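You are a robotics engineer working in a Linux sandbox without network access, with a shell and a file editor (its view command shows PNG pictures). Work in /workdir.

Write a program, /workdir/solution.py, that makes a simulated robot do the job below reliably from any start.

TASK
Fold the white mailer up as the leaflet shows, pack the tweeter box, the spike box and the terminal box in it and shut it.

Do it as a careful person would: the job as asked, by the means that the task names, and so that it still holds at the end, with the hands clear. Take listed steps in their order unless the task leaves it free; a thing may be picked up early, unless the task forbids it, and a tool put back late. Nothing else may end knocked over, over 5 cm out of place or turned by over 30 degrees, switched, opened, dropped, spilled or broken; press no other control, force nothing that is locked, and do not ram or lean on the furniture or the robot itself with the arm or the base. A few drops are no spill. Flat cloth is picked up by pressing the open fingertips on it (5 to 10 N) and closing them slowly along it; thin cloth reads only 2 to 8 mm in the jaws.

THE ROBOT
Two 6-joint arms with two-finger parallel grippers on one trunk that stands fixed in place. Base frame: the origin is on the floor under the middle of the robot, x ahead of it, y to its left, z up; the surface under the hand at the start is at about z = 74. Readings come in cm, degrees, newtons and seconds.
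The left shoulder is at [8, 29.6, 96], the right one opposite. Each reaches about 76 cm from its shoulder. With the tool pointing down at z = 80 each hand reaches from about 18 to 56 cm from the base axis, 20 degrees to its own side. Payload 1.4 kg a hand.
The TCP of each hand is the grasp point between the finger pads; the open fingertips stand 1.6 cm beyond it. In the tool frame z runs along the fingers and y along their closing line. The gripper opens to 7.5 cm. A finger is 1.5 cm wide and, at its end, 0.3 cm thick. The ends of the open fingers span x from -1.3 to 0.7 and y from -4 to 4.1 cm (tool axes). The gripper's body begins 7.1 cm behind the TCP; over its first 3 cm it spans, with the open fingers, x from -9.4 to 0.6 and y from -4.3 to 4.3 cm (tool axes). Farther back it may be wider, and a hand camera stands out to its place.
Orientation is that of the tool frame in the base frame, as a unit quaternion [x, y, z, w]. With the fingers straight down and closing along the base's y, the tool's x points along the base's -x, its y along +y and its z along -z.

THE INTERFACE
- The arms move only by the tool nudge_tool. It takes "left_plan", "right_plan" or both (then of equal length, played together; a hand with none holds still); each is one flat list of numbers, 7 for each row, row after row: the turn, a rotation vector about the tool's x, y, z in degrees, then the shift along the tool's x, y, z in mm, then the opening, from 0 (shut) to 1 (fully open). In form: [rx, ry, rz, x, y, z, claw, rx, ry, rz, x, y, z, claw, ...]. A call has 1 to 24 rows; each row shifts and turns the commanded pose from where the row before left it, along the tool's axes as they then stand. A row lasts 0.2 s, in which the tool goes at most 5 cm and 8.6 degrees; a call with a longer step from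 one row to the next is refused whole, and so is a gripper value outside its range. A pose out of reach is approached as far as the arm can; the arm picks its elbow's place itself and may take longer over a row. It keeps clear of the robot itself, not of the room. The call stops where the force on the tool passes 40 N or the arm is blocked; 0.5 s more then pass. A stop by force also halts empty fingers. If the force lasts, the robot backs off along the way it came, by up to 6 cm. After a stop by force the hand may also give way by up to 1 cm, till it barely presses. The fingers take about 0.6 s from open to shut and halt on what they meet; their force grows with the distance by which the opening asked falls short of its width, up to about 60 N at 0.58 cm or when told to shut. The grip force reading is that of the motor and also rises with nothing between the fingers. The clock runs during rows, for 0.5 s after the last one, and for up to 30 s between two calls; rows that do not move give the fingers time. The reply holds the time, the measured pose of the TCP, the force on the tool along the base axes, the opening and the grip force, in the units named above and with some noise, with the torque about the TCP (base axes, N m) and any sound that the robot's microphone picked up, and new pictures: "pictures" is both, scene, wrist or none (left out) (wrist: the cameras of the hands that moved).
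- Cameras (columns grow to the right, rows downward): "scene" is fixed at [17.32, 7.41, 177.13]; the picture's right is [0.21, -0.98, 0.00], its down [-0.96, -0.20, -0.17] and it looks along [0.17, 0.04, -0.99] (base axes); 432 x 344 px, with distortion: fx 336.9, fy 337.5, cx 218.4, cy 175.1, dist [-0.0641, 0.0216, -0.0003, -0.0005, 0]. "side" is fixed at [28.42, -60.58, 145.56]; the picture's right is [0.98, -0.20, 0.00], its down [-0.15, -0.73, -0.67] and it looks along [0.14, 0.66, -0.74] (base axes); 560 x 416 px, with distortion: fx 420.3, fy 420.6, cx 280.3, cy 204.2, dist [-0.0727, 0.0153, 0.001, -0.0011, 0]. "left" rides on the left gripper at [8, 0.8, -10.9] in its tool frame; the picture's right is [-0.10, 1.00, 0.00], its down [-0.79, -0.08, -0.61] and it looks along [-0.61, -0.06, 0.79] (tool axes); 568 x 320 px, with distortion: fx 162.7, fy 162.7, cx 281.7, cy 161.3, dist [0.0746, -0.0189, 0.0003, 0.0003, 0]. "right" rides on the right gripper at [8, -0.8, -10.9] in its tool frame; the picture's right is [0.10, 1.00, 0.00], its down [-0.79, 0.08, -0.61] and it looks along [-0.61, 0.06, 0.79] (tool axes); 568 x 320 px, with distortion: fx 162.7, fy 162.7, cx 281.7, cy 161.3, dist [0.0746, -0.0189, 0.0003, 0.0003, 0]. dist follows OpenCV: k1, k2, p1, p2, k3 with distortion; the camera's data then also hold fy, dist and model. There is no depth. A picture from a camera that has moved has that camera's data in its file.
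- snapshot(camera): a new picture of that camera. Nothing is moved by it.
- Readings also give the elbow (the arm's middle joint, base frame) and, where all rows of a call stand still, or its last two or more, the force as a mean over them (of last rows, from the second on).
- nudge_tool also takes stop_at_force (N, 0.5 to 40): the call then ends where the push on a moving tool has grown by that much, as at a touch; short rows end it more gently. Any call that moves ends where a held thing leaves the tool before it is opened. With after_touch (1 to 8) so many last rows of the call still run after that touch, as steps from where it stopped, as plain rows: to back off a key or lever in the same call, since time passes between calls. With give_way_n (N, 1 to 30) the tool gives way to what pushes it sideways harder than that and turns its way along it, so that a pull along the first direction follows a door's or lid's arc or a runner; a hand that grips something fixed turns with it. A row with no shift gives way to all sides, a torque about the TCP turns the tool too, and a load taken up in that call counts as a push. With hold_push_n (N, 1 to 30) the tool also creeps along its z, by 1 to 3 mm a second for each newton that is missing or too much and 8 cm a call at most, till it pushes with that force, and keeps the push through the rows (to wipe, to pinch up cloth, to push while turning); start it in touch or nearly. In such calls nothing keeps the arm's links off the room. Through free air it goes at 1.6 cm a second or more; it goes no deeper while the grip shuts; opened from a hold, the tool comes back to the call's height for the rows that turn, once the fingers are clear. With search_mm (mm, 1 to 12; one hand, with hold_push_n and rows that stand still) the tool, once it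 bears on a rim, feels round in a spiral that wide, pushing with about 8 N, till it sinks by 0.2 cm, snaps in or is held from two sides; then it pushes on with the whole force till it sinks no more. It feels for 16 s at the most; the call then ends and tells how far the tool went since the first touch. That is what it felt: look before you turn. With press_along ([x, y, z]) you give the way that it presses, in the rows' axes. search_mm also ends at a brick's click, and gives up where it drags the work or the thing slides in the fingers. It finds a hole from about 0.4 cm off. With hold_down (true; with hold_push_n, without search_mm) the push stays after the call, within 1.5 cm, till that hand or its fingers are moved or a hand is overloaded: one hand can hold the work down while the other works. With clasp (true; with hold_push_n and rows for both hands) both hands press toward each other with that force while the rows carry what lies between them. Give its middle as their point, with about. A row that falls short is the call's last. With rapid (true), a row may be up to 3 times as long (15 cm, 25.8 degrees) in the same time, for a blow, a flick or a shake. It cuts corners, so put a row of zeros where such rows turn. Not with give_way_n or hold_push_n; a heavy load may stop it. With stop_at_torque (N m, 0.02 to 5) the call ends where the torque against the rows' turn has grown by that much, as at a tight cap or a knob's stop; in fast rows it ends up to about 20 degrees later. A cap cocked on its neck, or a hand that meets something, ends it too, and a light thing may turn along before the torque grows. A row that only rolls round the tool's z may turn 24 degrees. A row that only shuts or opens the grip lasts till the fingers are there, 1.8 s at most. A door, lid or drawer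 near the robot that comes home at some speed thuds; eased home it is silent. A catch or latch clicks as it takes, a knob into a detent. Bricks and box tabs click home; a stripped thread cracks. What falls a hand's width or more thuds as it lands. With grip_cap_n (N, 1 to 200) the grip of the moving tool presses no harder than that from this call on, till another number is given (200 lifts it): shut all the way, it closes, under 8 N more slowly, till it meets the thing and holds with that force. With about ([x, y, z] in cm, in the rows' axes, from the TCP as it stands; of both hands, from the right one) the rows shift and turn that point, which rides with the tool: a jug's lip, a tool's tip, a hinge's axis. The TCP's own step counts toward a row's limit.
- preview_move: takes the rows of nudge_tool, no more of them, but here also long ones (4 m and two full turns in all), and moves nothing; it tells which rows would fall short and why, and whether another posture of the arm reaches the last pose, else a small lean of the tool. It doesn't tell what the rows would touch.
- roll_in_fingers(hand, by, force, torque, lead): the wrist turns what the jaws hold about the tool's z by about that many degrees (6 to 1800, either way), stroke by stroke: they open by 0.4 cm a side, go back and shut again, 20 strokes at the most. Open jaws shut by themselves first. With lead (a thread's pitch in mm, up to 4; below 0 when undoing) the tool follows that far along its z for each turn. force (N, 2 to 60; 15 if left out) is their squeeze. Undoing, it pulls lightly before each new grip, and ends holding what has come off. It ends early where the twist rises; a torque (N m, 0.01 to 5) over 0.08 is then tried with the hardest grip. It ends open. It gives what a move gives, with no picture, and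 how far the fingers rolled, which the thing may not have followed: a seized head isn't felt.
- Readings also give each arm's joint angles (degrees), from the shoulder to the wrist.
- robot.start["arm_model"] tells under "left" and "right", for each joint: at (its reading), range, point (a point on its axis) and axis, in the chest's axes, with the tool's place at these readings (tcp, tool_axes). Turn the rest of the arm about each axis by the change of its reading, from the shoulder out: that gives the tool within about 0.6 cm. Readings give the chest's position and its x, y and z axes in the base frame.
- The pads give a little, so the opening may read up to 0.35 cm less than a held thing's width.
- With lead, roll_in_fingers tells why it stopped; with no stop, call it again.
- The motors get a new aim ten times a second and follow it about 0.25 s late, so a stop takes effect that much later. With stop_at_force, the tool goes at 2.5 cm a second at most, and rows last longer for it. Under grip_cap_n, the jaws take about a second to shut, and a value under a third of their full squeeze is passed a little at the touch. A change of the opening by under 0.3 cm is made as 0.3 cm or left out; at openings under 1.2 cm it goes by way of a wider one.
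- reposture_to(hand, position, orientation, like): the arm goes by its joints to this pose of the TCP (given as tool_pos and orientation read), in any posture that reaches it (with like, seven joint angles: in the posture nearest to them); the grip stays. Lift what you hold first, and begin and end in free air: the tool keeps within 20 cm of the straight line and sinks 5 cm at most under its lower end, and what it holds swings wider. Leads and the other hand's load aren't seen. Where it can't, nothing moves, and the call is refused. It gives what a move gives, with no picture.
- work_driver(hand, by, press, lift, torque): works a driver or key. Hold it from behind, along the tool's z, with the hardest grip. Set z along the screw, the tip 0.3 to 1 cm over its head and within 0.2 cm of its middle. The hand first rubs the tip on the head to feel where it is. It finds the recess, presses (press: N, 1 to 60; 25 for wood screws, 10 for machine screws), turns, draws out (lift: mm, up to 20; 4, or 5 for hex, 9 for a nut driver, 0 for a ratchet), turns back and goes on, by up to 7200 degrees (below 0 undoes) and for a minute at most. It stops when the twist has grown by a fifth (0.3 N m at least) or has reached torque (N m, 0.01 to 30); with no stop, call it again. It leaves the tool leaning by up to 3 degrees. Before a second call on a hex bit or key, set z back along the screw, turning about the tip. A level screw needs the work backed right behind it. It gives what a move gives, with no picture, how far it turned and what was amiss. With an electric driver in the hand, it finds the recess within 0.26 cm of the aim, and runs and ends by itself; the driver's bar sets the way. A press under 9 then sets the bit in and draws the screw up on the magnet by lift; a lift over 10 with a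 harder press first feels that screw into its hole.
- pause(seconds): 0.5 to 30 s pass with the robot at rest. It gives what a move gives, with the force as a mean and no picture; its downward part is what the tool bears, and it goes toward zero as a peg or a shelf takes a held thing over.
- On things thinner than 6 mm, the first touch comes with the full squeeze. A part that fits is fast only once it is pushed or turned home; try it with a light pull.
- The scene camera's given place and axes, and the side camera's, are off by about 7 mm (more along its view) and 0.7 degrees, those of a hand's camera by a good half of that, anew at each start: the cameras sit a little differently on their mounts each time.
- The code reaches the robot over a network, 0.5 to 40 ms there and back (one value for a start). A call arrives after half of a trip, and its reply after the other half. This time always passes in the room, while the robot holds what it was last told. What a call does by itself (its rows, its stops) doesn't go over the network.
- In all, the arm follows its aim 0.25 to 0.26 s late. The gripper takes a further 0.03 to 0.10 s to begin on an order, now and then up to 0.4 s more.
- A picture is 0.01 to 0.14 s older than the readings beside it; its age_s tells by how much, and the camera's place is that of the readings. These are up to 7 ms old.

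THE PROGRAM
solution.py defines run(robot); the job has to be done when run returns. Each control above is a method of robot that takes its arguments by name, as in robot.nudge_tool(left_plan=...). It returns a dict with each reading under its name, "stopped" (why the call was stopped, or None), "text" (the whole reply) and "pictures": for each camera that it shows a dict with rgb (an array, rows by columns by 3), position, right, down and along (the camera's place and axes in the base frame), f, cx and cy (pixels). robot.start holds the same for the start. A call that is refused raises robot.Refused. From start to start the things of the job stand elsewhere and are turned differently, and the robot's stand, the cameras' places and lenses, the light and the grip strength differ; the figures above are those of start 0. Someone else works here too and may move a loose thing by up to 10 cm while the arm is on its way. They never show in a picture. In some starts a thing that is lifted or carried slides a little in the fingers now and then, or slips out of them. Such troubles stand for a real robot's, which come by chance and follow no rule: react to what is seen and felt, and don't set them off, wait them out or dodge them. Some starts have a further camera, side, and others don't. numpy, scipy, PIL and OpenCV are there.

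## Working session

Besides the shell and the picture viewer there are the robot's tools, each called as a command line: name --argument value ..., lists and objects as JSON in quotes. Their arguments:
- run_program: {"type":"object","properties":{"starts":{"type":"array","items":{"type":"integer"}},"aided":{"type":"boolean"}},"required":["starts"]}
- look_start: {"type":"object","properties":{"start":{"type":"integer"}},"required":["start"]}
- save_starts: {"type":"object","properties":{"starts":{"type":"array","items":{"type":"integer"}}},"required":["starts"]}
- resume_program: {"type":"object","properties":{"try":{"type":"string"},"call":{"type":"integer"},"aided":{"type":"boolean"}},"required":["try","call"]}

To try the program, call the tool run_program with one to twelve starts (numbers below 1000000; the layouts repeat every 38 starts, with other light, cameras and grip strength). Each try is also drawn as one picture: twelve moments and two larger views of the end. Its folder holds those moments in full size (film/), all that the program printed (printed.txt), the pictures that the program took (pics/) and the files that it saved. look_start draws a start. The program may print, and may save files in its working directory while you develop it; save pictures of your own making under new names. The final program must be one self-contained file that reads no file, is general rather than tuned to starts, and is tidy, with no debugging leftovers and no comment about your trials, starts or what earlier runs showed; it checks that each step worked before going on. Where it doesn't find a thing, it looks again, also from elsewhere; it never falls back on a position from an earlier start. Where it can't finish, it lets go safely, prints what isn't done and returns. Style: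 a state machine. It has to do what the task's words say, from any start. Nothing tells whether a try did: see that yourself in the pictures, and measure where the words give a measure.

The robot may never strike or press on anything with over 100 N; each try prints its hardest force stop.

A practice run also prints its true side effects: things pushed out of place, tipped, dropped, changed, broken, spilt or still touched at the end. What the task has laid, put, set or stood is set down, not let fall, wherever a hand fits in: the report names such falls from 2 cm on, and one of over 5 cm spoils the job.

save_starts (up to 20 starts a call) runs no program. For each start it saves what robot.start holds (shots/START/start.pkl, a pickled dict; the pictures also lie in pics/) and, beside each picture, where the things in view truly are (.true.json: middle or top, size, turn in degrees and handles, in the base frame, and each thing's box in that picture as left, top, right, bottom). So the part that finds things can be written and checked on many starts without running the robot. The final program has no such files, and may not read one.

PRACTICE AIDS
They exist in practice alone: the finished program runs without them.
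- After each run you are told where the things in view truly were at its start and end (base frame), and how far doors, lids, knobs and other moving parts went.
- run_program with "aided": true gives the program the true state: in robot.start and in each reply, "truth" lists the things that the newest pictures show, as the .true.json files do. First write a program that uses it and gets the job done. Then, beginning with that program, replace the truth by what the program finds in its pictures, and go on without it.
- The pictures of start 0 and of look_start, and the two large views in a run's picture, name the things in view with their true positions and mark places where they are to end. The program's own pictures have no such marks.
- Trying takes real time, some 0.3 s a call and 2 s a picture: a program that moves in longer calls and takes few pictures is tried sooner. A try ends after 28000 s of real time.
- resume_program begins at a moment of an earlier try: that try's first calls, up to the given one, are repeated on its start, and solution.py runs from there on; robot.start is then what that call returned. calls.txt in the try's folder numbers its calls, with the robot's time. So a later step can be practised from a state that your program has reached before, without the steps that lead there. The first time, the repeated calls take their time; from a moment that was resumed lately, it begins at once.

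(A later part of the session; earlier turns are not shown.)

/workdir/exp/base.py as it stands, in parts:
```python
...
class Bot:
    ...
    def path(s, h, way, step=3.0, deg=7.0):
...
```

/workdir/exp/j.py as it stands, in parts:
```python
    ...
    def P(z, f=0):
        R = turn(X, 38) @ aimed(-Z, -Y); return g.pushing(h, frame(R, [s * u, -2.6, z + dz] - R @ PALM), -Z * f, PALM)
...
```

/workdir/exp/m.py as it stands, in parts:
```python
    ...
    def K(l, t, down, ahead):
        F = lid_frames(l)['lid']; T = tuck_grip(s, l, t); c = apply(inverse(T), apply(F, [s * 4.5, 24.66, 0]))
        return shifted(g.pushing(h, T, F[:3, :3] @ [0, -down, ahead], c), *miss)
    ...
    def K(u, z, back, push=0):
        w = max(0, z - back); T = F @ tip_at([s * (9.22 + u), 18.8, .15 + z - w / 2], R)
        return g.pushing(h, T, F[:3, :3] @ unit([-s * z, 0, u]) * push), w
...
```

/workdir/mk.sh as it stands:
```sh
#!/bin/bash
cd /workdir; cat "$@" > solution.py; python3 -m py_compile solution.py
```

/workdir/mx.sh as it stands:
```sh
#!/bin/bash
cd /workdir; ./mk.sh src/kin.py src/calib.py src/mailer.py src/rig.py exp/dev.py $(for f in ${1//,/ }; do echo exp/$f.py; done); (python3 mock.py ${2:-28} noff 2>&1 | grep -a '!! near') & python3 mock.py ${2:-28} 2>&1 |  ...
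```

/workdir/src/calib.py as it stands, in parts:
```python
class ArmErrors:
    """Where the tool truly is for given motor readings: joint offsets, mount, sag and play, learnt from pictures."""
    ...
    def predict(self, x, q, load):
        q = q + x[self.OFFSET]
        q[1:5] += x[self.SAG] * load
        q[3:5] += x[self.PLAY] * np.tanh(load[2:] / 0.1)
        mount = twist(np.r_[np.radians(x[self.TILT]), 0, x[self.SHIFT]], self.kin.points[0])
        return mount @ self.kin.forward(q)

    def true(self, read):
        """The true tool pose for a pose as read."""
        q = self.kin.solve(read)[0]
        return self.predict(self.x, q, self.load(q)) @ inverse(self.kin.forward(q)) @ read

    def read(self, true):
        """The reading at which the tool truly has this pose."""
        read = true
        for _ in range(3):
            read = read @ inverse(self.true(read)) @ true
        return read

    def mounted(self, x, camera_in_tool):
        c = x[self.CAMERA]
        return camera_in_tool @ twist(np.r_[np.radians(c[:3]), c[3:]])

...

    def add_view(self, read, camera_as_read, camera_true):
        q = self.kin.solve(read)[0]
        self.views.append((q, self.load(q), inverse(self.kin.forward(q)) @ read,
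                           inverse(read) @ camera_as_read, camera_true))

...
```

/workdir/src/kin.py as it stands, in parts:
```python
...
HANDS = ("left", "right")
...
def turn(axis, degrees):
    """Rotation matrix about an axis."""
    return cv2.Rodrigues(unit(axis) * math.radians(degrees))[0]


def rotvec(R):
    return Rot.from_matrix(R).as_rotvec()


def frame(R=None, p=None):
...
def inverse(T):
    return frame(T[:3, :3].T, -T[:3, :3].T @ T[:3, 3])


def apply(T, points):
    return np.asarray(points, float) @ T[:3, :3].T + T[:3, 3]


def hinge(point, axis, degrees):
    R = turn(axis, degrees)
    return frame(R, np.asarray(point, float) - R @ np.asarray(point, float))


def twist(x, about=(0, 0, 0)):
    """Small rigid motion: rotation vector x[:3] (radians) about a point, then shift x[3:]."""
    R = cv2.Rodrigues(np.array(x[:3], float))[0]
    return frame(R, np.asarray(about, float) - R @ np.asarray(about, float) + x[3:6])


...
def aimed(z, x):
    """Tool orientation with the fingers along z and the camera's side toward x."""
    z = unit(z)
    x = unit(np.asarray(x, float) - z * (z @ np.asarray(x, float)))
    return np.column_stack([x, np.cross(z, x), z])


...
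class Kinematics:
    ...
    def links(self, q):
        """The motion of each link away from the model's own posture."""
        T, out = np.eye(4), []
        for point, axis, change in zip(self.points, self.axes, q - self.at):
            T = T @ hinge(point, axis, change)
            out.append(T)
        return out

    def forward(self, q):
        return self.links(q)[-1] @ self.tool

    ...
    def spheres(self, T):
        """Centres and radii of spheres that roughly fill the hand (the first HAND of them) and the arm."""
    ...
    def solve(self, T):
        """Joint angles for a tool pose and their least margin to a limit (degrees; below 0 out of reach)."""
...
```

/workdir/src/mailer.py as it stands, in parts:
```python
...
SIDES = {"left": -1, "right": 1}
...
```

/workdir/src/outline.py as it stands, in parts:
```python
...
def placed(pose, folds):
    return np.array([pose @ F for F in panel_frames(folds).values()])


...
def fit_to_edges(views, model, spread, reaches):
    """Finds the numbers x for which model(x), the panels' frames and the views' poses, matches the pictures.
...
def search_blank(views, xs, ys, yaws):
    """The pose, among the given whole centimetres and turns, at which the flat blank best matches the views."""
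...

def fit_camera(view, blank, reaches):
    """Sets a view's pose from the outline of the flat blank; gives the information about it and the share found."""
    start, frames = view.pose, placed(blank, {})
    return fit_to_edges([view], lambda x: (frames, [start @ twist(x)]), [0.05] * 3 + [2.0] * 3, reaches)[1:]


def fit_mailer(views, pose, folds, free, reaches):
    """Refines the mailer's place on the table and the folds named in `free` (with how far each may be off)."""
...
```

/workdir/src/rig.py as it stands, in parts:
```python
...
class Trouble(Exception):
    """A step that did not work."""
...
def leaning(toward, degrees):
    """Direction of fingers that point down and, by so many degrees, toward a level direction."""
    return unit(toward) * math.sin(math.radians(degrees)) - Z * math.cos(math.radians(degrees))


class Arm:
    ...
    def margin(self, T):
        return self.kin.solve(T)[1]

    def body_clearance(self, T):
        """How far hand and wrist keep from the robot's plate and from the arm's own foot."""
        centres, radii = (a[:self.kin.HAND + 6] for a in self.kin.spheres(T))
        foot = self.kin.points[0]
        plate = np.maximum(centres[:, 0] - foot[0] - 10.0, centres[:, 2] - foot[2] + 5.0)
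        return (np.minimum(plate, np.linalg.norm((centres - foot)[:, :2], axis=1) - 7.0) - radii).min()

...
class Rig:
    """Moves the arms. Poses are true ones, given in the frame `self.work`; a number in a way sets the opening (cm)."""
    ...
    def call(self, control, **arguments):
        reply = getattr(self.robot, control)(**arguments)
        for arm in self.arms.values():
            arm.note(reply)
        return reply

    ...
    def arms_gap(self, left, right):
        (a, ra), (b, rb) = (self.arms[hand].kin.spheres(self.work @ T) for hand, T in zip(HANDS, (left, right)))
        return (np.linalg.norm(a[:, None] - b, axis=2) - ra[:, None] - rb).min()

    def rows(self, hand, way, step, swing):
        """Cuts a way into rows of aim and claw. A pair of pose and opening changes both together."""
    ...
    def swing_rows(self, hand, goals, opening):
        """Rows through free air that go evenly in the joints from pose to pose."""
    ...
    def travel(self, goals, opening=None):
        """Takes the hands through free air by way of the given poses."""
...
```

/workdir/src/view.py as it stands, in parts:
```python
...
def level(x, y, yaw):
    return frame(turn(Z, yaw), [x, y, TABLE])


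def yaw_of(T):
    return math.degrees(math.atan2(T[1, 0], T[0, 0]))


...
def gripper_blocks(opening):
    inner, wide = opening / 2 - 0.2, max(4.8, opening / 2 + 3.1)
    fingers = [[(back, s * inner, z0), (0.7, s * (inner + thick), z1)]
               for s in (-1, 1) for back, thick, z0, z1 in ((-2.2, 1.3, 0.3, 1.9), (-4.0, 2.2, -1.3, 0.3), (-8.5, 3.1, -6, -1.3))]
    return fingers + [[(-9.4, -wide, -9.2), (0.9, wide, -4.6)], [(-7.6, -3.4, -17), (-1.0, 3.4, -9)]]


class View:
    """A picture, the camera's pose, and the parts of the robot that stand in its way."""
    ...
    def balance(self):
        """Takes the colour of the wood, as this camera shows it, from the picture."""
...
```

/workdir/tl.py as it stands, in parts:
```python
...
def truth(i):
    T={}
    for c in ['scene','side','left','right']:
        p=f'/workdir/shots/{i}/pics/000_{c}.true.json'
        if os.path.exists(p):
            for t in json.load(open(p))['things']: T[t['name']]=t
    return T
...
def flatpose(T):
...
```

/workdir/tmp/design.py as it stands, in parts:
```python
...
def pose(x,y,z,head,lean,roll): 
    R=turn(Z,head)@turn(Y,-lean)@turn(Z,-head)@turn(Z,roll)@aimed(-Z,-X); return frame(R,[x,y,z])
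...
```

```bash
cd /workdir; python3 - <<'E'
s=open('src/calib.py').read()
a=s.index('    def add_view'); 
s=s[:a]+'''    def add_view(self, read, camera_as_read, camera_on_blank, information):
        q = self.kin.solve(read)[0]
        doubt = 4 * np.linalg.inv(information) + np.diag([0.002] * 3 + [0.05] * 3) ** 2
        self.views.append((q, self.load(q), inverse(self.kin.forward(q)) @ read, inverse(read) @ camera_as_read,
                           camera_on_blank, np.linalg.inv(np.linalg.cholesky(doubt))))

    def misfit(self, x, blank):
        out = [(x - self.MEAN) / self.SPREAD]
        for q, load, rest, camera_in_tool, seen, weight in self.views:
            D = inverse(blank @ seen) @ self.predict(x, q, load) @ rest @ self.mounted(x, camera_in_tool)
            out.append(weight @ np.r_[cv2.Rodrigues(D[:3, :3])[0].ravel(), D[:3, 3]])
        return np.concatenate(out)


def fit_arms(arms, blank):
    """Fits the errors of the arms together with the place of the blank that they saw; gives that place and the misfit."""
    def place(x):
        return blank @ frame(turn(Z, x[-1]), [x[-3], x[-2], 0])

    def misfit(x):
        parts = [errors.misfit(own, place(x)) for errors, own in zip(arms, np.split(x[:-3], len(arms)))]
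        return np.concatenate(parts + [x[-3:] / [1.5, 1.5, 0.6]])

    result = least_squares(misfit, np.concatenate([errors.x for errors in arms] + [np.zeros(3)]),
                           loss="soft_l1", f_scale=2.0, max_nfev=8, ftol=1e-3)
    for errors, own in zip(arms, np.split(result.x[:-3], len(arms))):
        errors.x = own
    return place(result.x), np.sqrt(np.mean(result.fun ** 2))
'''
open('src/calib.py','w').write(s)
s=open('src/outline.py').read()
s=s.replace('''def fit_camera(view, blank, reaches):
    """Sets a view's pose from the outline of the flat blank; gives the information about it and the share found."""
    start, frames = view.pose, placed(blank, {})
    return fit_to_edges([view], lambda x: (frames, [start @ twist(x)]), [0.05] * 3 + [2.0] * 3, reaches)[1:]''',
'''def fit_camera(view, blank, reaches, spread=(0.05, 2.0)):
    """Sets a view's pose from the outline of the flat blank; gives the information about it and the share found."""
    start, frames = view.pose, placed(blank, {})
    return fit_to_edges([view], lambda x: (frames, [start @ twist(x)]), np.repeat(spread, 3), reaches)[1:]''')
open('src/outline.py','w').write(s)
E
cat > src/eyes.py <<'E'


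def mirrored(T, hand):
    """A pose given for the left hand, as it is for this hand."""
    flip = np.diag([1.0, -SIDES[hand], 1.0, 1.0])
    return flip @ T @ flip


def gazing(x, y, z, heading, lean, roll):
    return frame(turn(turn(Z, heading) @ -Y, lean) @ turn(Z, roll) @ aimed(-Z, -X), [x, y, z])


ASIDE = frame(turn(Z, 35) @ aimed(leaning(X, 15), -X), [27, 45, 101])
CALIBRATION_POSES = [gazing(*numbers) for numbers in (
    (42, 22, 84, 150, 15, -30), (51, 18, 87, 45, 25, -30), (36, 27, 84, 30, 50, -135), (32, 23, 87, -90, 0, -135),
    (45, 6, 90, -60, 80, -135), (34, 11, 90, -15, 75, -75), (44, 33, 86, -30, 65, -60), (48, 25, 87, -75, 55, -75),
    (37, 12, 82, -105, 55, -75), (35, 23, 84, -60, 75, 30), (38, 5, 97, -45, 45, 60), (38, 12, 82, -135, 35, 45))]


class Eyes:
    """Takes pictures and knows where the cameras truly are."""

    def __init__(self, rig):
        self.rig = rig
        self.fixed = {camera: View(picture).given for camera, picture in rig.robot.start["pictures"].items() if camera not in HANDS}

    def look(self, *cameras):
        self.rig.call("pause", seconds=0.5)
        views = []
        for camera in cameras:
            view = View(self.rig.call("snapshot", camera=camera)["pictures"][camera])
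            view.camera, view.arms = camera, {hand: (arm.reading, arm.opening) for hand, arm in self.rig.arms.items()}
            views.append(self.place(view))
        return views

    def place(self, view):
        """Gives a view the best known pose of its camera and of the arms."""
        view.blocks, view.spheres = view.blocks[:1], []
        view.pose = self.fixed.get(view.camera)
        for hand, (reading, opening) in view.arms.items():
            arm = self.rig.arms[hand]
            tool = arm.errors.true(reading)
            centres, radii = arm.kin.spheres(tool)
            if hand == view.camera:
                view.pose = arm.errors.camera(reading, view.given)
                view.blocks += [(tool, block) for block in gripper_blocks(opening)]
                centres, radii = centres[arm.kin.HAND:], radii[arm.kin.HAND:]
            view.spheres.append((centres, radii + 1.0))
        view.balance()
        return view

    def calibrate(self, hand_views, fixed_views, blank):
        """Learns the arms' errors and the cameras' places from views of the flat blank; gives the blank's pose."""
        arms = [arm.errors for arm in self.rig.arms.values()]
        for reaches in ((22, 14, 8, 4, 3), (6, 3, 3)):
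            for errors in arms:
                errors.views = []
            for view in hand_views:
                information, share = fit_camera(self.place(view), blank, reaches)
                if share > 0.45:
                    self.rig.arms[view.camera].errors.add_view(view.arms[view.camera][0], view.given, inverse(blank) @ view.pose, information)
            old, (blank, misfit) = blank, fit_arms(arms, blank)
        if misfit > 2.0 or min(len(errors.views) for errors in arms) < 6:
            raise Trouble("the hands' views of the blank do not agree")
        for view in fixed_views:
            view.pose = view.given
            fit_camera(view, blank, (16, 8, 4, 3), (0.005, 0.3))
            self.fixed[view.camera] = view.pose
        for view in hand_views + fixed_views:
            self.place(view)
        return blank
E
sed -i 's/            old, (blank, misfit) = blank, fit_arms(arms, blank)/            blank, misfit = fit_arms(arms, blank)/' src/eyes.py
cat > exp/s1.py <<'E'

import pickle, time
np.set_printoptions(precision=2, suppress=True, linewidth=170)
def run(robot):
    print(time.time())
    g = Rig(robot); e = Eyes(g); log = []
    def snap(*c):
        V = e.look(*c); log.append(V); return V
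    g.travel({h: mirrored(ASIDE, h) for h in HANDS}, 0)
    F = snap(*e.fixed); blank = search_blank(F, (15, 65), (-30, 35), np.arange(0, 360, 4)); blank = fit_mailer(F[:1], blank, {}, {}, (8, 4, 3))[0]
    V = []
    for T in CALIBRATION_POSES:
        g.travel({h: mirrored(T, h) for h in HANDS}); V += snap(*HANDS)
    g.travel({h: mirrored(ASIDE, h) for h in HANDS}); r = g.call('pause', seconds=.5)
    for v in F + V: v.rgb = (v.rgb - 4).astype(np.uint8)
    pickle.dump([v.__dict__ for v in F + V], open('views.pkl', 'wb'))
    print(time.time(), r['time_s'])
E
cat > tmp/t2.py <<'E'
exec(open('/workdir/tmp/design.py').read().split('job=[]')[0]); exec(open('/workdir/src/eyes.py').read())
for i in range(38):
    class R: start=tl.start(i)
    g=Rig(R); rows={h:g.swing_rows(h,[mirrored(ASIDE,h)],0) for h in HANDS}; n=max(map(len,rows.values())); P={h:[rows[h][min(k,len(rows[h])-1)][0] for k in range(n)] for h in HANDS}
    o='%d n=%d gap %.1f '%(i,n,min(g.arms_gap(a,b) for a,b in zip(P['left'],P['right'])))
    for h in HANDS:
        S=[g.arms[h].kin.spheres(T) for T in P[h]]
        o+='| %s %s body %.1f low %.0f ymax %.0f m %.0f'%(h[0],g.arms[h].reading[:3,3].round(),min(g.arms[h].body_clearance(T) for T in P[h]),min((c[:,2]-r).min() for c,r in S),max((abs(c[:,1])+r).max() for c,r in S),min(g.arms[h].margin(T) for T in P[h]))
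    print(o)
E
python3 tmp/t2.py
```

```text
0 n=12 gap 26.8 | l [32. 24. 97.] body 5.6 low 91 ymax 53 m 15| r [33. -7. 95.] body 5.6 low 91 ymax 53 m 14
1 n=9 gap 43.0 | l [31. 13. 95.] body 5.6 low 91 ymax 53 m 18| r [ 24. -48. 102.] body 5.6 low 91 ymax 55 m 6
2 n=12 gap 22.0 | l [27.  4. 99.] body 5.6 low 91 ymax 53 m 9| r [ 32. -23.  98.] body 5.6 low 91 ymax 53 m 13
3 n=11 gap 26.3 | l [33. 22. 95.] body 5.6 low 91 ymax 53 m 18| r [32. -8. 95.] body 5.6 low 91 ymax 53 m 15
4 n=14 gap 17.8 | l [31. 25. 95.] body 5.6 low 91 ymax 53 m 19| r [27.  1. 98.] body 5.6 low 91 ymax 53 m 6
5 n=11 gap 20.2 | l [29. 17. 99.] body 5.6 low 91 ymax 53 m 10| r [32. -9. 95.] body 5.6 low 91 ymax 53 m 15
6 n=9 gap 29.8 | l [ 30.  14. 102.] body 5.6 low 91 ymax 53 m 5| r [ 35. -19.  95.] body 5.6 low 91 ymax 53 m 17
7 n=10 gap 21.1 | l [30. 15. 99.] body 5.6 low 91 ymax 53 m 11| r [ 31. -11.  95.] body 5.6 low 91 ymax 53 m 17
8 n=11 gap 26.9 | l [33. 21. 95.] body 5.6 low 91 ymax 53 m 18| r [ 32. -10.  95.] body 5.6 low 91 ymax 53 m 16
9 n=9 gap 22.6 | l [ 31.  13. 100.] body 5.6 low 91 ymax 53 m 7| r [ 30. -14.  98.] body 5.6 low 91 ymax 53 m 13
10 n=11 gap 30.7 | l [34. 26. 95.] body 5.6 low 91 ymax 53 m 18| r [26. -9. 99.] body 5.6 low 91 ymax 53 m 11
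11 n=9 gap 25.9 | l [ 28.  18. 100.] body 5.6 low 91 ymax 53 m 10| r [ 31. -12.  95.] body 5.6 low 91 ymax 53 m 17
12 n=13 gap 31.7 | l [27.  2. 97.] body 5.6 low 91 ymax 53 m 10| r [ 20. -52. 102.] body 5.6 low 91 ymax 59 m 8
13 n=14 gap 22.4 | l [27. -0. 95.] body 5.6 low 91 ymax 53 m 12| r [ 28. -28.  98.] body 4.3 low 91 ymax 53 m 14
14 n=11 gap 20.4 | l [32. 10. 95.] body 5.6 low 91 ymax 53 m 16| r [ 36. -16.  95.] body 5.6 low 91 ymax 53 m 15
15 n=13 gap 26.8 | l [ 28.  27. 103.] body 4.9 low 91 ymax 53 m 6| r [27. -4. 97.] body 5.6 low 91 ymax 53 m 11
16 n=13 gap 30.5 | l [27.  2. 99.] body 5.6 low 91 ymax 53 m 7| r [ 36. -37.  95.] body 5.6 low 91 ymax 53 m 17
17 n=11 gap 40.0 | l [ 26.  10. 102.] body 5.6 low 91 ymax 53 m 5| r [ 33. -52.  95.] body 5.6 low 91 ymax 58 m 15
18 n=13 gap 32.0 | l [27.  1. 95.] body 5.6 low 91 ymax 53 m 14| r [ 26. -59.  95.] body 5.6 low 91 ymax 64 m 16
19 n=6 gap 49.3 | l [31. 37. 95.] body 5.6 low 91 ymax 53 m 19| r [ 38. -34.  95.] body 5.6 low 91 ymax 53 m 17
20 n=8 gap 49.3 | l [35. 19. 95.] body 5.6 low 91 ymax 53 m 17| r [ 26. -47.  95.] body 5.6 low 91 ymax 54 m 19
21 n=13 gap 23.4 | l [29. 26. 99.] body 5.6 low 91 ymax 53 m 12| r [27. -2. 95.] body 5.6 low 91 ymax 53 m 14
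22 n=9 gap 23.8 | l [ 30.  13. 100.] body 5.6 low 91 ymax 53 m 7| r [ 30. -15. 100.] body 5.6 low 91 ymax 53 m 9
23 n=6 gap 49.3 | l [30. 25. 95.] body 5.6 low 91 ymax 53 m 19| r [ 30. -41.  95.] body 5.6 low 91 ymax 53 m 19
24 n=11 gap 27.3 | l [32. 22. 98.] body 5.6 low 91 ymax 53 m 14| r [32. -9. 95.] body 5.6 low 91 ymax 53 m 15
25 n=13 gap 20.4 | l [27.  3. 98.] body 5.6 low 91 ymax 53 m 9| r [ 32. -23.  98.] body 5.6 low 91 ymax 53 m 13
26 n=10 gap 32.4 | l [37. 26. 95.] body 5.6 low 91 ymax 53 m 15| r [ 31. -11.  95.] body 5.6 low 91 ymax 53 m 16
27 n=11 gap 14.5 | l [ 26.   9. 102.] body 5.6 low 91 ymax 53 m 5| r [ 31. -12.  98.] body 5.6 low 91 ymax 53 m 11
28 n=11 gap 41.3 | l [32. 10. 95.] body 5.6 low 91 ymax 53 m 16| r [ 32. -54.  95.] body 5.6 low 91 ymax 60 m 15
29 n=11 gap 23.8 | l [34. 19. 95.] body 5.6 low 91 ymax 53 m 17| r [ 26.  -9. 102.] body 5.6 low 91 ymax 53 m 5
30 n=11 gap 25.2 | l [26.  7. 98.] body 5.6 low 91 ymax 53 m 12| r [ 32. -22. 100.] body 5.6 low 91 ymax 53 m 9
31 n=9 gap 21.6 | l [ 31.  13. 101.] body 5.6 low 91 ymax 53 m 6| r [ 31. -13. 101.] body 5.6 low 91 ymax 53 m 6
32 n=7 gap 49.3 | l [36. 48. 95.] body 5.6 low 91 ymax 55 m 15| r [ 33. -22.  95.] body 5.6 low 91 ymax 53 m 18
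33 n=11 gap 18.9 | l [29. 16. 99.] body 5.6 low 91 ymax 53 m 10| r [32. -8. 95.] body 5.6 low 91 ymax 53 m 15
34 n=13 gap 20.5 | l [27.  3. 97.] body 5.6 low 91 ymax 53 m 11| r [ 33. -22. 101.] body 5.6 low 91 ymax 53 m 7
35 n=11 gap 28.1 | l [32. 10. 95.] body 5.6 low 91 ymax 53 m 15| r [ 33. -22.  95.] body 5.6 low 91 ymax 53 m 19
36 n=11 gap 24.9 | l [ 26.   8. 101.] body 5.6 low 91 ymax 53 m 5| r [ 33. -21.  99.] body 5.6 low 91 ymax 53 m 11
37 n=9 gap 24.6 | l [ 29.  16. 101.] body 5.6 low 91 ymax 53 m 6| r [ 31. -13.  98.] body 5.6 low 91 ymax 53 m 12
```

```bash
cd /workdir; ./mk.sh src/{kin,calib,mailer,view,outline,rig,eyes}.py exp/s1.py
```

```text
(no output)
```

run_program --starts '[0,18,23,30]'

```text
start 0: the program ran to its end; ended at 49 s after 54 calls; force stops 0; side effects: none; picture: runs/078_start0/film.png
truly, at the start (base frame, cm): white mailer middle [26.9, 12.8, 74.1], turned -57.0 degrees; tweeter box middle [37.5, 42.6, 74.9], turned -129.0 degrees; white mailer inside top [27.3, 13.0, 74.3], turned -57.0 degrees; spike box middle [22.4, -27.4, 74.8], turned 129.0 degrees; terminal box middle [48.7, -8.6, 74.8], turned -101.0 degrees; white mailer right inner wall middle [39.0, -5.5, 74.1], turned to 0.0 degrees (shut 90.0, open 0.0); white mailer right wall top middle [36.9, -2.2, 74.1], turned to 0.0 degrees (shut 90.0, open 0.0); white mailer right front ear middle [26.1, -3.0, 74.1], turned to -0.0 degrees (shut 90.0, open 0.0); white mailer right outer wall middle [34.7, 1.1, 74.1], turned to -0.0 degrees (shut 90.0, open 0.0); white mailer left back ear middle [27.8, 28.5, 74.1], turned to 0.0 degrees (shut 90.0, open 0.0); white mailer back wall middle [34.9, 18.0, 74.1], turned to -0.0 degrees (shut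 90.0, open 0.0); white mailer left lid wing middle [36.2, 33.1, 74.1], turned to 0.0 degrees (shut 90.0, open 0.0); white mailer lid middle [42.8, 23.2, 74.1], turned to -0.0 degrees (shut 90.0, open 0.0); white mailer left outer wall middle [19.2, 24.4, 74.1], turned to -0.0 degrees (shut 90.0, open 0.0); white mailer right back ear middle [41.8, 7.4, 74.1], turned to 0.0 degrees (shut 90.0, open 0.0); white mailer left wall top middle [17.0, 27.8, 74.1], turned to 0.0 degrees (shut 90.0, open 0.0)
truly, at the end (base frame, cm): white mailer middle [26.9, 12.8, 74.1], turned -57.0 degrees; tweeter box middle [37.5, 42.6, 74.9], turned -129.0 degrees; white mailer inside top [27.3, 13.0, 74.3], turned -57.0 degrees; spike box middle [22.4, -27.4, 74.8], turned 129.0 degrees; terminal box middle [48.7, -8.6, 74.8], turned -101.0 degrees; red lead middle [26.4, -53.0, 74.3]; red plug middle [38.8, -50.6, 74.7], turned -90.0 degrees; white mailer left lid wing middle [36.2, 33.1, 74.1], turned to 0.0 degrees (shut 90.0, open 0.0); red plug middle [38.8, -55.4, 74.7], turned -90.0 degrees; white mailer left back ear middle [27.8, 28.5, 74.1], turned to 0.0 degrees (shut 90.0, open 0.0); white mailer left inner wall middle [14.9, 31.0, 74.1], turned to 0.0 degrees (shut 90.0, open 0.0); white mailer left wall top middle [17.0, 27.8, 74.1], turned to 0.0 degrees (shut 90.0, open 0.0); white mailer left outer wall middle [19.2, 24.4, 74.1], turned to -0.0 degrees (shut 90.0, open 0.0); test amplifier middle [53.5, -55.5, 77.7], turned -90.0 degrees; white mailer lid middle [42.8, 23.2, 74.1], turned to -0.0 degrees (shut 90.0, open 0.0); white mailer back wall middle [34.9, 18.0, 74.1], turned to -0.0 degrees (shut 90.0, open 0.0)
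truly, parts that move: white mailer right inner wall turns from 90 (shut) to 0 (open) degrees: 0 at the start, 0 to 0 on the way, 0 at the end; white mailer right wall top turns from 90 (shut) to 0 (open) degrees: 0 at the start, 0 to 0 on the way, 0 at the end; white mailer right front ear turns from 90 (shut) to 0 (open) degrees: -0 at the start, -0 to -0 on the way, -0 at the end; white mailer right outer wall turns from 90 (shut) to 0 (open) degrees: -0 at the start, -0 to -0 on the way, -0 at the end; white mailer left back ear turns from 90 (shut) to 0 (open) degrees: 0 at the start, 0 to 0 on the way, 0 at the end; white mailer back wall turns from 90 (shut) to 0 (open) degrees: -0 at the start, -0 to -0 on the way, -0 at the end; white mailer left lid wing turns from 90 (shut) to 0 (open) degrees: 0 at the start, 0 to 0 on the way, 0 at the end; white mailer lid turns from 90 (shut) to 0 (open) degrees: -0 at the start, -0 to -0 on the way, -0 at the end
1798248961.670616
1798249004.606759 48.6

start 18: the program ran to its end; ended at 48 s after 54 calls; force stops 0; side effects: none; picture: runs/078_start18/film.png
truly, at the start (base frame, cm): white mailer middle [26.4, -9.7, 74.1], turned -88.0 degrees; tweeter box middle [37.6, 36.5, 74.9], turned 179.0 degrees; white mailer inside top [26.8, -9.7, 74.3], turned -88.0 degrees; spike box middle [47.3, -27.8, 74.8], turned 13.0 degrees; terminal box middle [40.8, -35.8, 74.8], turned 15.0 degrees; white mailer left outer wall middle [25.8, 4.3, 74.1], turned to -0.0 degrees (shut 90.0, open 0.0); white mailer left wall top middle [25.7, 8.3, 74.1], turned to 0.0 degrees (shut 90.0, open 0.0); red lead middle [31.4, -63.0, 74.3]; white mailer left back ear middle [35.3, 3.3, 74.1], turned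 to 0.0 degrees (shut 90.0, open 0.0); white mailer left inner wall middle [25.5, 12.2, 74.1], turned to 0.0 degrees (shut 90.0, open 0.0); white mailer left front ear middle [16.5, 2.5, 74.1], turned to -0.0 degrees (shut 90.0, open 0.0); white mailer back wall middle [36.0, -9.3, 74.1], turned to -0.0 degrees (shut 90.0, open 0.0); white mailer front wall middle [16.9, -10.1, 74.1], turned to -0.0 degrees (shut 90.0, open 0.0); white mailer left lid wing middle [44.8, 3.0, 74.1], turned to 0.0 degrees (shut 90.0, open 0.0); red plug middle [43.9, -60.5, 74.7], turned -90.0 degrees; red plug middle [43.9, -65.3, 74.7], turned -90.0 degrees
truly, at the end (base frame, cm): white mailer middle [26.4, -9.7, 74.1], turned -88.0 degrees; tweeter box middle [37.6, 36.5, 74.9], turned 179.0 degrees; white mailer inside top [26.8, -9.7, 74.3], turned -88.0 degrees; spike box middle [47.3, -27.8, 74.8], turned 13.0 degrees; terminal box middle [40.8, -35.8, 74.8], turned 15.0 degrees; white mailer right inner wall middle [27.3, -31.6, 74.1], turned to 0.0 degrees (shut 90.0, open 0.0); red lead middle [31.4, -63.0, 74.3]; white mailer right wall top middle [27.2, -27.7, 74.1], turned to 0.0 degrees (shut 90.0, open 0.0); red plug middle [43.9, -60.5, 74.7], turned -90.0 degrees; white mailer right outer wall middle [27.0, -23.7, 74.1], turned to -0.0 degrees (shut 90.0, open 0.0); red plug middle [43.9, -65.3, 74.7], turned -90.0 degrees; white mailer right front ear middle [17.5, -22.7, 74.1], turned to -0.0 degrees (shut 90.0, open 0.0); white mailer right back ear middle [36.4, -21.9, 74.1], turned to 0.0 degrees (shut 90.0, open 0.0); white mailer left inner wall middle [25.5, 12.2, 74.1], turned to 0.0 degrees (shut 90.0, open 0.0); white mailer right lid wing middle [45.8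, -20.8, 74.1], turned to 0.0 degrees (shut 90.0, open 0.0); test amplifier middle [58.5, -65.5, 77.7], turned -90.0 degrees
truly, parts that move: white mailer left outer wall turns from 90 (shut) to 0 (open) degrees: -0 at the start, -0 to -0 on the way, -0 at the end; white mailer left wall top turns from 90 (shut) to 0 (open) degrees: 0 at the start, 0 to 0 on the way, 0 at the end; white mailer left back ear turns from 90 (shut) to 0 (open) degrees: 0 at the start, 0 to 0 on the way, 0 at the end; white mailer left inner wall turns from 90 (shut) to 0 (open) degrees: 0 at the start, 0 to 0 on the way, 0 at the end; white mailer left front ear turns from 90 (shut) to 0 (open) degrees: -0 at the start, -0 to -0 on the way, -0 at the end; white mailer back wall turns from 90 (shut) to 0 (open) degrees: -0 at the start, -0 to -0 on the way, -0 at the end; white mailer front wall turns from 90 (shut) to 0 (open) degrees: -0 at the start, -0 to -0 on the way, -0 at the end; white mailer left lid wing turns from 90 (shut) to 0 (open) degrees: 0 at the start, 0 to 0 on the way, 0 at the end
1798248962.004684
1798249003.2746975 48.4

start 23: the program ran to its end; ended at 49 s after 54 calls; force stops 0; side effects: none; picture: runs/078_start23/film.png
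truly, at the start (base frame, cm): white mailer middle [51.0, 17.0, 74.1], turned 42.0 degrees; tweeter box middle [42.4, 53.2, 74.9], turned 56.0 degrees; white mailer inside top [50.7, 17.3, 74.3], turned 42.0 degrees; spike box middle [50.7, -18.9, 74.8], turned 72.0 degrees; terminal box middle [63.0, -5.5, 74.8], turned -98.0 degrees; white mailer left lid wing middle [29.4, 23.0, 74.1], turned to 0.0 degrees (shut 90.0, open 0.0); white mailer lid middle [38.2, 31.1, 74.1], turned to -0.0 degrees (shut 90.0, open 0.0); white mailer left back ear middle [35.3, 15.5, 74.1], turned to 0.0 degrees (shut 90.0, open 0.0); white mailer tuck flap middle [32.2, 37.7, 74.1], turned to -0.0 degrees (shut 90.0, open 0.0); white mailer back wall middle [44.5, 24.1, 74.1], turned to -0.0 degrees (shut 90.0, open 0.0); red lead middle [46.4, -52.9, 74.3]; white mailer left outer wall middle [40.6, 7.6, 74.1], turned to -0.0 degrees (shut 90.0, open 0.0); white mailer right lid wing middle [47.1, 39.1, 74.1], turned to 0.0 degrees (shut 90.0, open 0.0); white mailer left wall top middle [37.7, 4.9, 74.1], turned to 0.0 degrees (shut 90.0, open 0.0); white mailer left inner wall middle [34.8, 2.3, 74.1], turned to 0.0 degrees (shut 90.0, open 0.0); white mailer right back ear middle [54.0, 32.5, 74.1], turned to 0.0 degrees (shut 90.0, open 0.0)
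truly, at the end (base frame, cm): white mailer middle [51.0, 17.0, 74.1], turned 42.0 degrees; tweeter box middle [42.4, 53.2, 74.9], turned 56.0 degrees; white mailer inside top [50.7, 17.3, 74.3], turned 42.0 degrees; spike box middle [50.7, -18.9, 74.8], turned 72.0 degrees; terminal box middle [63.0, -5.5, 74.8], turned -98.0 degrees; white mailer tuck flap middle [32.2, 37.7, 74.1], turned to -0.0 degrees (shut 90.0, open 0.0); white mailer lid middle [38.2, 31.1, 74.1], turned to -0.0 degrees (shut 90.0, open 0.0); white mailer right lid wing middle [47.1, 39.1, 74.1], turned to 0.0 degrees (shut 90.0, open 0.0); red lead middle [46.4, -52.9, 74.3]; white mailer left lid wing middle [29.4, 23.0, 74.1], turned to 0.0 degrees (shut 90.0, open 0.0); white mailer back wall middle [44.5, 24.1, 74.1], turned to -0.0 degrees (shut 90.0, open 0.0); white mailer right back ear middle [54.0, 32.5, 74.1], turned to 0.0 degrees (shut 90.0, open 0.0); white mailer left back ear middle [35.3, 15.5, 74.1], turned to 0.0 degrees (shut 90.0, open 0.0); red plug middle [58.9, -50.5, 74.7], turned -90.0 degrees; red plug middle [58.9, -55.3, 74.7], turned -90.0 degrees
truly, parts that move: white mailer left lid wing turns from 90 (shut) to 0 (open) degrees: 0 at the start, 0 to 0 on the way, 0 at the end; white mailer lid turns from 90 (shut) to 0 (open) degrees: -0 at the start, -0 to -0 on the way, -0 at the end; white mailer left back ear turns from 90 (shut) to 0 (open) degrees: 0 at the start, 0 to 0 on the way, 0 at the end; white mailer tuck flap turns from 90 (shut) to 0 (open) degrees: -0 at the start, -0 to -0 on the way, -0 at the end; white mailer back wall turns from 90 (shut) to 0 (open) degrees: -0 at the start, -0 to -0 on the way, -0 at the end; white mailer left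 outer wall turns from 90 (shut) to 0 (open) degrees: -0 at the start, -0 to -0 on the way, -0 at the end; white mailer right lid wing turns from 90 (shut) to 0 (open) degrees: 0 at the start, 0 to 0 on the way, 0 at the end; white mailer left wall top turns from 90 (shut) to 0 (open) degrees: 0 at the start, 0 to 0 on the way, 0 at the end
1798248962.2901342
1798249004.995009 49.4

start 30: the program ran to its end; ended at 50 s after 54 calls; force stops 0; side effects: none; picture: runs/078_start30/film.png
truly, at the start (base frame, cm): white mailer middle [41.0, -1.4, 74.1], turned -81.0 degrees; tweeter box middle [60.6, 22.2, 74.9], turned -71.0 degrees; white mailer inside top [41.4, -1.4, 74.3], turned -81.0 degrees; spike box middle [71.9, -34.5, 74.8], turned -118.0 degrees; terminal box middle [61.4, -31.1, 74.8], turned -124.0 degrees; white mailer left front ear middle [29.6, 9.5, 74.1], turned to -0.0 degrees (shut 90.0, open 0.0); white mailer front wall middle [31.6, -3.0, 74.1], turned to -0.0 degrees (shut 90.0, open 0.0); white mailer right front ear middle [33.7, -15.5, 74.1], turned to -0.0 degrees (shut 90.0, open 0.0); white mailer left outer wall middle [38.7, 12.4, 74.1], turned to -0.0 degrees (shut 90.0, open 0.0); white mailer left wall top middle [38.0, 16.3, 74.1], turned to 0.0 degrees (shut 90.0, open 0.0); white mailer right wall top middle [43.9, -19.2, 74.1], turned to 0.0 degrees (shut 90.0, open 0.0); white mailer right inner wall middle [44.6, -23.0, 74.1], turned to 0.0 degrees (shut 90.0, open 0.0); white mailer right outer wall middle [43.3, -15.2, 74.1], turned to -0.0 degrees (shut 90.0, open 0.0); white mailer left inner wall middle [37.4, 20.2, 74.1], turned to 0.0 degrees (shut 90.0, open 0.0); white mailer left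 back ear middle [48.2, 12.6, 74.1], turned to 0.0 degrees (shut 90.0, open 0.0); white mailer right back ear middle [52.3, -12.4, 74.1], turned to 0.0 degrees (shut 90.0, open 0.0)
truly, at the end (base frame, cm): white mailer middle [41.0, -1.4, 74.1], turned -81.0 degrees; tweeter box middle [60.6, 22.2, 74.9], turned -71.0 degrees; white mailer inside top [41.4, -1.4, 74.3], turned -81.0 degrees; spike box middle [71.9, -34.5, 74.8], turned -118.0 degrees; terminal box middle [61.4, -31.1, 74.8], turned -124.0 degrees; red lead middle [41.4, -63.0, 74.3]; white mailer left inner wall middle [37.4, 20.2, 74.1], turned to 0.0 degrees (shut 90.0, open 0.0); white mailer right inner wall middle [44.6, -23.0, 74.1], turned to 0.0 degrees (shut 90.0, open 0.0); red plug middle [53.8, -60.6, 74.7], turned -90.0 degrees; white mailer right front ear middle [33.7, -15.5, 74.1], turned to -0.0 degrees (shut 90.0, open 0.0); white mailer right wall top middle [43.9, -19.2, 74.1], turned to 0.0 degrees (shut 90.0, open 0.0); white mailer left wall top middle [38.0, 16.3, 74.1], turned to 0.0 degrees (shut 90.0, open 0.0); red plug middle [53.8, -65.4, 74.7], turned -90.0 degrees; white mailer right outer wall middle [43.3, -15.2, 74.1], turned to -0.0 degrees (shut 90.0, open 0.0); white mailer left outer wall middle [38.7, 12.4, 74.1], turned to -0.0 degrees (shut 90.0, open 0.0); white mailer left front ear middle [29.6, 9.5, 74.1], turned to -0.0 degrees (shut 90.0, open 0.0)
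truly, parts that move: white mailer left front ear turns from 90 (shut) to 0 (open) degrees: -0 at the start, -0 to -0 on the way, -0 at the end; white mailer front wall turns from 90 (shut) to 0 (open) degrees: -0 at the start, -0 to -0 on the way, -0 at the end; white mailer right front ear turns from 90 (shut) to 0 (open) degrees: -0 at the start, -0 to -0 on the way, -0 at the end; white mailer left outer wall turns from 90 (shut) to 0 (open) degrees: -0 at the start, -0 to -0 on the way, -0 at the end; white mailer left wall top turns from 90 (shut) to 0 (open) degrees: 0 at the start, 0 to 0 on the way, 0 at the end; white mailer right wall top turns from 90 (shut) to 0 (open) degrees: 0 at the start, 0 to 0 on the way, 0 at the end; white mailer right inner wall turns from 90 (shut) to 0 (open) degrees: 0 at the start, 0 to 0 on the way, 0 at the end; white mailer right outer wall turns from 90 (shut) to 0 (open) degrees: -0 at the start, -0 to -0 on the way, -0 at the end
1798248958.1476212
1798249001.795482 49.9
```

```bash
cd /workdir; ls runs | tail -4
```

```text
078_start0
078_start18
078_start23
078_start30
```

```bash
cd /workdir; cat > off.py <<'E'
"""offline helpers"""
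import sys,time,pickle,glob,os; sys.path[:0]=['/workdir']
import tl
for f in 'kin calib mailer view outline rig eyes table goods plan'.split():
    if os.path.exists(f'/workdir/src/{f}.py'): exec(compile(open(f'/workdir/src/{f}.py').read(),f'src/{f}.py','exec'))
np.set_printoptions(precision=2,suppress=True,linewidth=170)
def unpack(d):
    v=View.__new__(View); v.__dict__.update(d); v.rgb=v.rgb.astype(np.float32)+4; v.wood=np.array([.37,.03]); return v
def setup(st):
    class R: start=tl.start(st)
    g=Rig(R); return g,Eyes(g)
def survey(st,run='078'):
    g,e=setup(st); V=[e.place(unpack(d)) for d in pickle.load(open(f'/workdir/runs/{run}_start{st}/views.pkl','rb'))]
    F=[v for v in V if v.camera not in HANDS]; H=[v for v in V if v.camera in HANDS]
    c=f'/workdir/tmp/cal_{run}_{st}.pkl'
    if os.path.exists(c):
        x,e.fixed,B=pickle.load(open(c,'rb'))
        for h in HANDS: g.arms[h].errors.x=x[h]
        for v in V: e.place(v)
    else:
        B=search_blank(F,(15,65),(-30,35),np.arange(0,360,4)); B=fit_mailer(F[:1],B,{},{},(8,4,3))[0]
        B=e.calibrate(H,F,B); pickle.dump(({h:g.arms[h].errors.x for h in HANDS},e.fixed,B),open(c,'wb'))
    x,y,a=tl.flatpose(tl.truth(st)); M=level(x,y,np.degrees(a))
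    return g,e,F,H,B,B@inverse(M)
E
cat > tmp/t3.py <<'E'
exec(open('/workdir/off.py').read())
for st in (0,18,23,30):
    t=time.time(); g,e,F,H,B,G=survey(st); print(st,'%.1fs'%(time.time()-t),'gauge',apply(G,[38,0,74])-[38,0,74],yaw_of(G))
    for h in HANDS:
        E=g.arms[h].errors; print(h,len(E.views),E.x)
        R=[]
        for q,load,rest,c,seen,w in E.views:
            D=inverse(B@seen)@E.predict(E.x,q,load)@rest@E.mounted(E.x,c); R.append(np.r_[np.degrees(rotvec(D[:3,:3])),D[:3,3]])
        if R: print('   rms',np.sqrt(np.mean(np.square(R),0)),'norm',np.sqrt(np.mean(E.misfit(E.x,B)**2)))
E
python3 tmp/t3.py
```

```text
0 10.8s gauge [-0.6   0.14  0.  ] 0.12640683723081883
left 12 [-0.32  0.26  1.3   0.4   0.45 -3.05  0.16 -0.45 -0.13 -0.14 -1.08  0.06  0.07  0.35  0.4   0.12  0.14 -0.22 -0.03  0.09 -0.13  0.29  0.31]
   rms [0.18 0.35 0.11 0.17 0.13 0.15] norm 0.7474475170340311
right 12 [ 0.24  0.74 -0.04  0.92  0.36 -3.36 -0.2   0.64 -0.11 -0.02 -0.83  0.04  0.05  0.4   0.35  0.11  0.12 -0.19  0.03 -0.15  0.4   0.31  0.59]
   rms [0.21 0.2  0.11 0.13 0.08 0.15] norm 0.6083141780056841
18 11.4s gauge [-0.11  0.33  0.  ] 0.6668769440931474
left 12 [-0.32  0.68  0.16  2.98  1.83  0.67  0.95 -0.42 -0.25  0.17 -0.99  0.04  0.05  0.44  0.32  0.07  0.09 -0.15  0.12 -0.01  0.4  -0.38  0.67]
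   rms [0.19 0.15 0.12 0.1  0.1  0.12] norm 0.720358357479822
right 12 [ 1.11 -0.18  0.77 -4.48  1.24 -2.91 -1.43  0.45 -0.    0.11 -0.69  0.09  0.04  0.34  0.35  0.08  0.1  -0.21  0.26  0.12 -0.02  0.04 -0.04]
   rms [0.22 0.23 0.11 0.11 0.12 0.18] norm 0.7655765583916758
23 8.9s gauge [-0.86  0.1   0.  ] 0.06235139595077142
left 12 [-0.15  0.24  0.68  1.32  0.48  2.53 -0.04  0.01 -0.22 -0.12 -0.78  0.07  0.06  0.44  0.53  0.07  0.12 -0.12  0.29  0.11  0.08 -0.26 -0.14]
   rms [0.16 0.21 0.12 0.13 0.11 0.11] norm 0.5612372530123724
right 12 [-0.49  0.34  0.73  1.13 -1.71 -0.83  0.3   0.09 -0.11 -0.1  -0.86  0.06  0.03  0.36  0.17  0.11  0.12 -0.08  0.35  0.16  0.23 -0.42  0.13]
   rms [0.19 0.15 0.14 0.09 0.1  0.15] norm 0.5616882245958098
30 8.0s gauge [ 0.19 -0.03  0.  ] 0.059549741388488446
left 12 [-0.27  0.64  0.58 -1.47  0.07  1.25 -0.06 -0.22 -0.02  0.13 -1.21  0.04  0.06  0.31  0.3   0.11  0.08  0.19 -0.04 -0.1   0.16  0.1   0.98]
   rms [0.21 0.1  0.11 0.05 0.07 0.11] norm 0.7299350509814261
right 12 [-0.39  0.02  0.29 -0.35 -1.18 -0.39  0.06  0.17 -0.27 -0.15 -0.69  0.07  0.04  0.37  0.44  0.12  0.11 -0.49 -0.01 -0.   -0.08  0.28  0.22]
   rms [0.14 0.21 0.1  0.09 0.09 0.11] norm 0.7436781963144421
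```

```bash
cd /workdir; cat > tmp/t4.py <<'E'
exec(open('/workdir/off.py').read())
D=[]
for st in (0,18,23,30):
    g,e,F,H,B,G=survey(st)
    for h in HANDS:
        E=g.arms[h].errors; E.views=[]; rows=[]; last=g.arms[h].kin.solve(mirrored(ASIDE,h))[0]
        for v in H:
            if v.camera!=h: continue
            I,sh=fit_camera(v,B,(6,3,3)); E.add_view(v.arms[h][0],v.given,inverse(B)@v.pose,I); q=E.views[-1][0]
            rows.append((E.views[-1],I,np.sign(q-last),sh)); last=q
        D.append((st,h,E,B,rows))
pickle.dump([(st,h,E.x,B,rows) for st,h,E,B,rows in D],open('tmp/D.pkl','wb'))
E
python3 tmp/t4.py; cat > tmp/t5.py <<'E'
exec(open('/workdir/off.py').read())
D=pickle.load(open('tmp/D.pkl','rb')); L=[]
def vec(T): return np.r_[cv2.Rodrigues(T[:3,:3])[0].ravel(),T[:3,3]]
for st,h,x,B,rows in D:
    g,e=setup(st); E=g.arms[h].errors; K=E.kin; o=[]
    for (q,load,rest,c,seen,w),I,dr,sh in rows:
        f=lambda x:E.predict(x,q,load)@rest@E.mounted(x,c); P=f(x); iP=inverse(P)
        J=np.array([vec(iP@f(x+np.eye(23)[k]*.01))/.01 for k in range(23)]).T
        r=vec(iP@B@seen)+J@(x-E.MEAN); Jq=J[:,:6]; Lk=K.links(q); ex={}
        def rot(p,a): return vec(iP@hinge(p,a,.01)@P)/.01
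        def sh_(a): return vec(iP@frame(None,a*.01)@P)/.01
        ex['scale']=Jq*(q-K.at)/60; ex['dir']=Jq*dr; ex['cyc1']=np.c_[Jq*np.sin(np.radians(q)),Jq*np.cos(np.radians(q))]; ex['cyc2']=np.c_[Jq*np.sin(np.radians(2*q)),Jq*np.cos(np.radians(2*q))]
        ex['links']=np.array([sh_(Lk[j][:3,:3]@a) for j in range(5) for a in np.eye(3)]).T
        ex['axes']=np.array([rot(apply(Lk[j],K.points[j+1]),Lk[j][:3,:3]@a) for j in range(5) for a in np.eye(3)]).T
        T=K.forward(q); tq=np.cross(T[:3,:3]@X,-Z)@T[:3,2]; ex['roll']=np.c_[Jq[:,5]*tq,Jq[:,5]*np.tanh(tq/.1)]
        out=Lk[0][:3,:3]@K.axes[1]; ex['mountsag']=np.c_[rot(K.points[0],out)*load[0]/3,rot(K.points[0],out)]
        gt=T[:3,:3].T@-Z; ex['camsag']=np.c_[J[:,17:20]*gt[0],J[:,17:20]*gt[1],J[:,17:20]*gt[2]]
        ex['lens']=np.zeros((6,0))
        tip=apply(inverse(c),[0,0,1.6]); Tm=np.c_[np.array([np.cross(a,tip) for a in np.eye(3)]).T,np.eye(3)]
        o.append((r,J,ex,np.linalg.inv(I),Tm,Jq))
    L.append(o)
from scipy.linalg import block_diag
def ev(extra,k=4,nr=.002,nt=.05,nq=0):
    tot=0; loo=[]
    for o in L:
        r=np.concatenate([v[0] for v in o]); J=np.vstack([np.c_[v[1]*ArmErrors.SPREAD,*[v[2][n]*s for n,s in extra.items()]] for v in o])
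        S=J@J.T+block_diag(*[k*v[3]+np.diag([nr]*3+[nt]*3)**2+nq**2*v[5]@v[5].T for v in o]); Si=np.linalg.inv(S); a=Si@r
        tot+=-.5*r@a-.5*np.linalg.slogdet(S)[1]
        for i,v in enumerate(o): s=slice(6*i,6*i+6); loo.append(v[4]@np.linalg.solve(Si[s,s],a[s]))
    return '%.1f loo %.3f med %.3f'%(tot,np.sqrt(np.mean(np.sum(np.square(loo),1))),np.median(np.linalg.norm(loo,axis=1)))
for k in (1,2,4):
  for nr,nt,nq in((.002,.05,0),(.001,.02,0),(.0005,.01,.1),(.0005,.01,.05)): print(k,nr,nt,nq,ev({},k,nr,nt,nq))
for n in 'scale dir cyc1 cyc2 links axes roll mountsag camsag'.split(): print(n,[ev({n:s},2,.001,.02) for s in(.05,.15,.5)])
print([round(r[3],2) for d in D for r in d[4]])
E
python3 tmp/t5.py
```

```text
1 0.002 0.05 0 1718.3 loo 0.212 med 0.166
1 0.001 0.02 0 1559.8 loo 0.212 med 0.165
1 0.0005 0.01 0.1 1723.2 loo 0.216 med 0.180
1 0.0005 0.01 0.05 1677.4 loo 0.213 med 0.167
2 0.002 0.05 0 1716.1 loo 0.212 med 0.165
2 0.001 0.02 0 1648.0 loo 0.212 med 0.166
2 0.0005 0.01 0.1 1720.9 loo 0.215 med 0.180
2 0.0005 0.01 0.05 1712.6 loo 0.212 med 0.164
4 0.002 0.05 0 1690.4 loo 0.212 med 0.167
4 0.001 0.02 0 1675.2 loo 0.212 med 0.167
4 0.0005 0.01 0.1 1689.4 loo 0.214 med 0.172
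4 0.0005 0.01 0.05 1703.9 loo 0.212 med 0.165
scale ['1649.3 loo 0.212 med 0.166', '1647.8 loo 0.211 med 0.163', '1618.3 loo 0.212 med 0.161']
dir ['1771.2 loo 0.194 med 0.141', '1749.8 loo 0.195 med 0.140', '1696.5 loo 0.195 med 0.140']
cyc1 ['1664.5 loo 0.211 med 0.165', '1683.1 loo 0.210 med 0.158', '1644.1 loo 0.219 med 0.169']
cyc2 ['1681.5 loo 0.210 med 0.159', '1670.1 loo 0.217 med 0.167', '1587.7 loo 0.227 med 0.177']
links ['1682.0 loo 0.205 med 0.156', '1673.8 loo 0.206 med 0.160', '1622.9 loo 0.209 med 0.159']
axes ['1663.3 loo 0.210 med 0.166', '1657.1 loo 0.212 med 0.171', '1621.8 loo 0.213 med 0.170']
roll ['1663.6 loo 0.211 med 0.167', '1665.5 loo 0.211 med 0.167', '1653.3 loo 0.212 med 0.167']
mountsag ['1647.6 loo 0.212 med 0.166', '1645.1 loo 0.213 med 0.167', '1637.9 loo 0.213 med 0.167']
camsag ['1661.1 loo 0.212 med 0.162', '1658.3 loo 0.214 med 0.163', '1606.1 loo 0.219 med 0.164']
[np.float64(0.97), np.float64(0.99), np.float64(0.98), np.float64(0.83), np.float64(1.0), np.float64(0.98), np.float64(0.92), np.float64(0.86), np.float64(0.83), np.float64(0.96), np.float64(1.0), np.float64(0.86), np.float64(0.95), np.float64(0.99), np.float64(1.0), np.float64(0.94), np.float64(0.96), np.float64(0.97), np.float64(0.69), np.float64(0.71), np.float64(0.7), np.float64(0.87), np.float64(1.0), np.float64(0.99), np.float64(0.91), np.float64(0.97), np.float64(1.0), np.float64(0.96), np.float64(0.88), np.float64(0.92), np.float64(0.82), np.float64(0.7), np.float64(0.65), np.float64(0.89), np.float64(1.0), np.float64(0.97), np.float64(0.95), np.float64(0.96), np.float64(0.97), np.float64(0.93), np.float64(0.97), np.float64(0.97), np.float64(0.9), np.float64(0.76), np.float64(0.69), np.float64(0.96), np.float64(1.0), np.float64(0.9), np.float64(0.84), np.float64(0.97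), np.float64(0.84), np.float64(0.6), np.float64(0.81), np.float64(0.88), np.float64(0.82), np.float64(0.84), np.float64(0.75), np.float64(0.76), np.float64(0.59), np.float64(0.6), np.float64(0.56), np.float64(0.98), np.float64(0.98), np.float64(0.53), np.float64(0.77), np.float64(0.73), np.float64(0.66), np.float64(0.61), np.float64(0.63), np.float64(0.98), np.float64(0.86), np.float64(0.9), np.float64(0.97), np.float64(0.98), np.float64(0.97), np.float64(0.94), np.float64(0.97), np.float64(0.97), np.float64(0.91), np.float64(0.86), np.float64(0.85), np.float64(0.94), np.float64(0.91), np.float64(0.87), np.float64(0.83), np.float64(1.0), np.float64(0.96), np.float64(0.93), np.float64(0.8), np.float64(0.83), np.float64(0.82), np.float64(0.83), np.float64(0.77), np.float64(0.9), np.float64(0.97), np.float64(0.98)]
```

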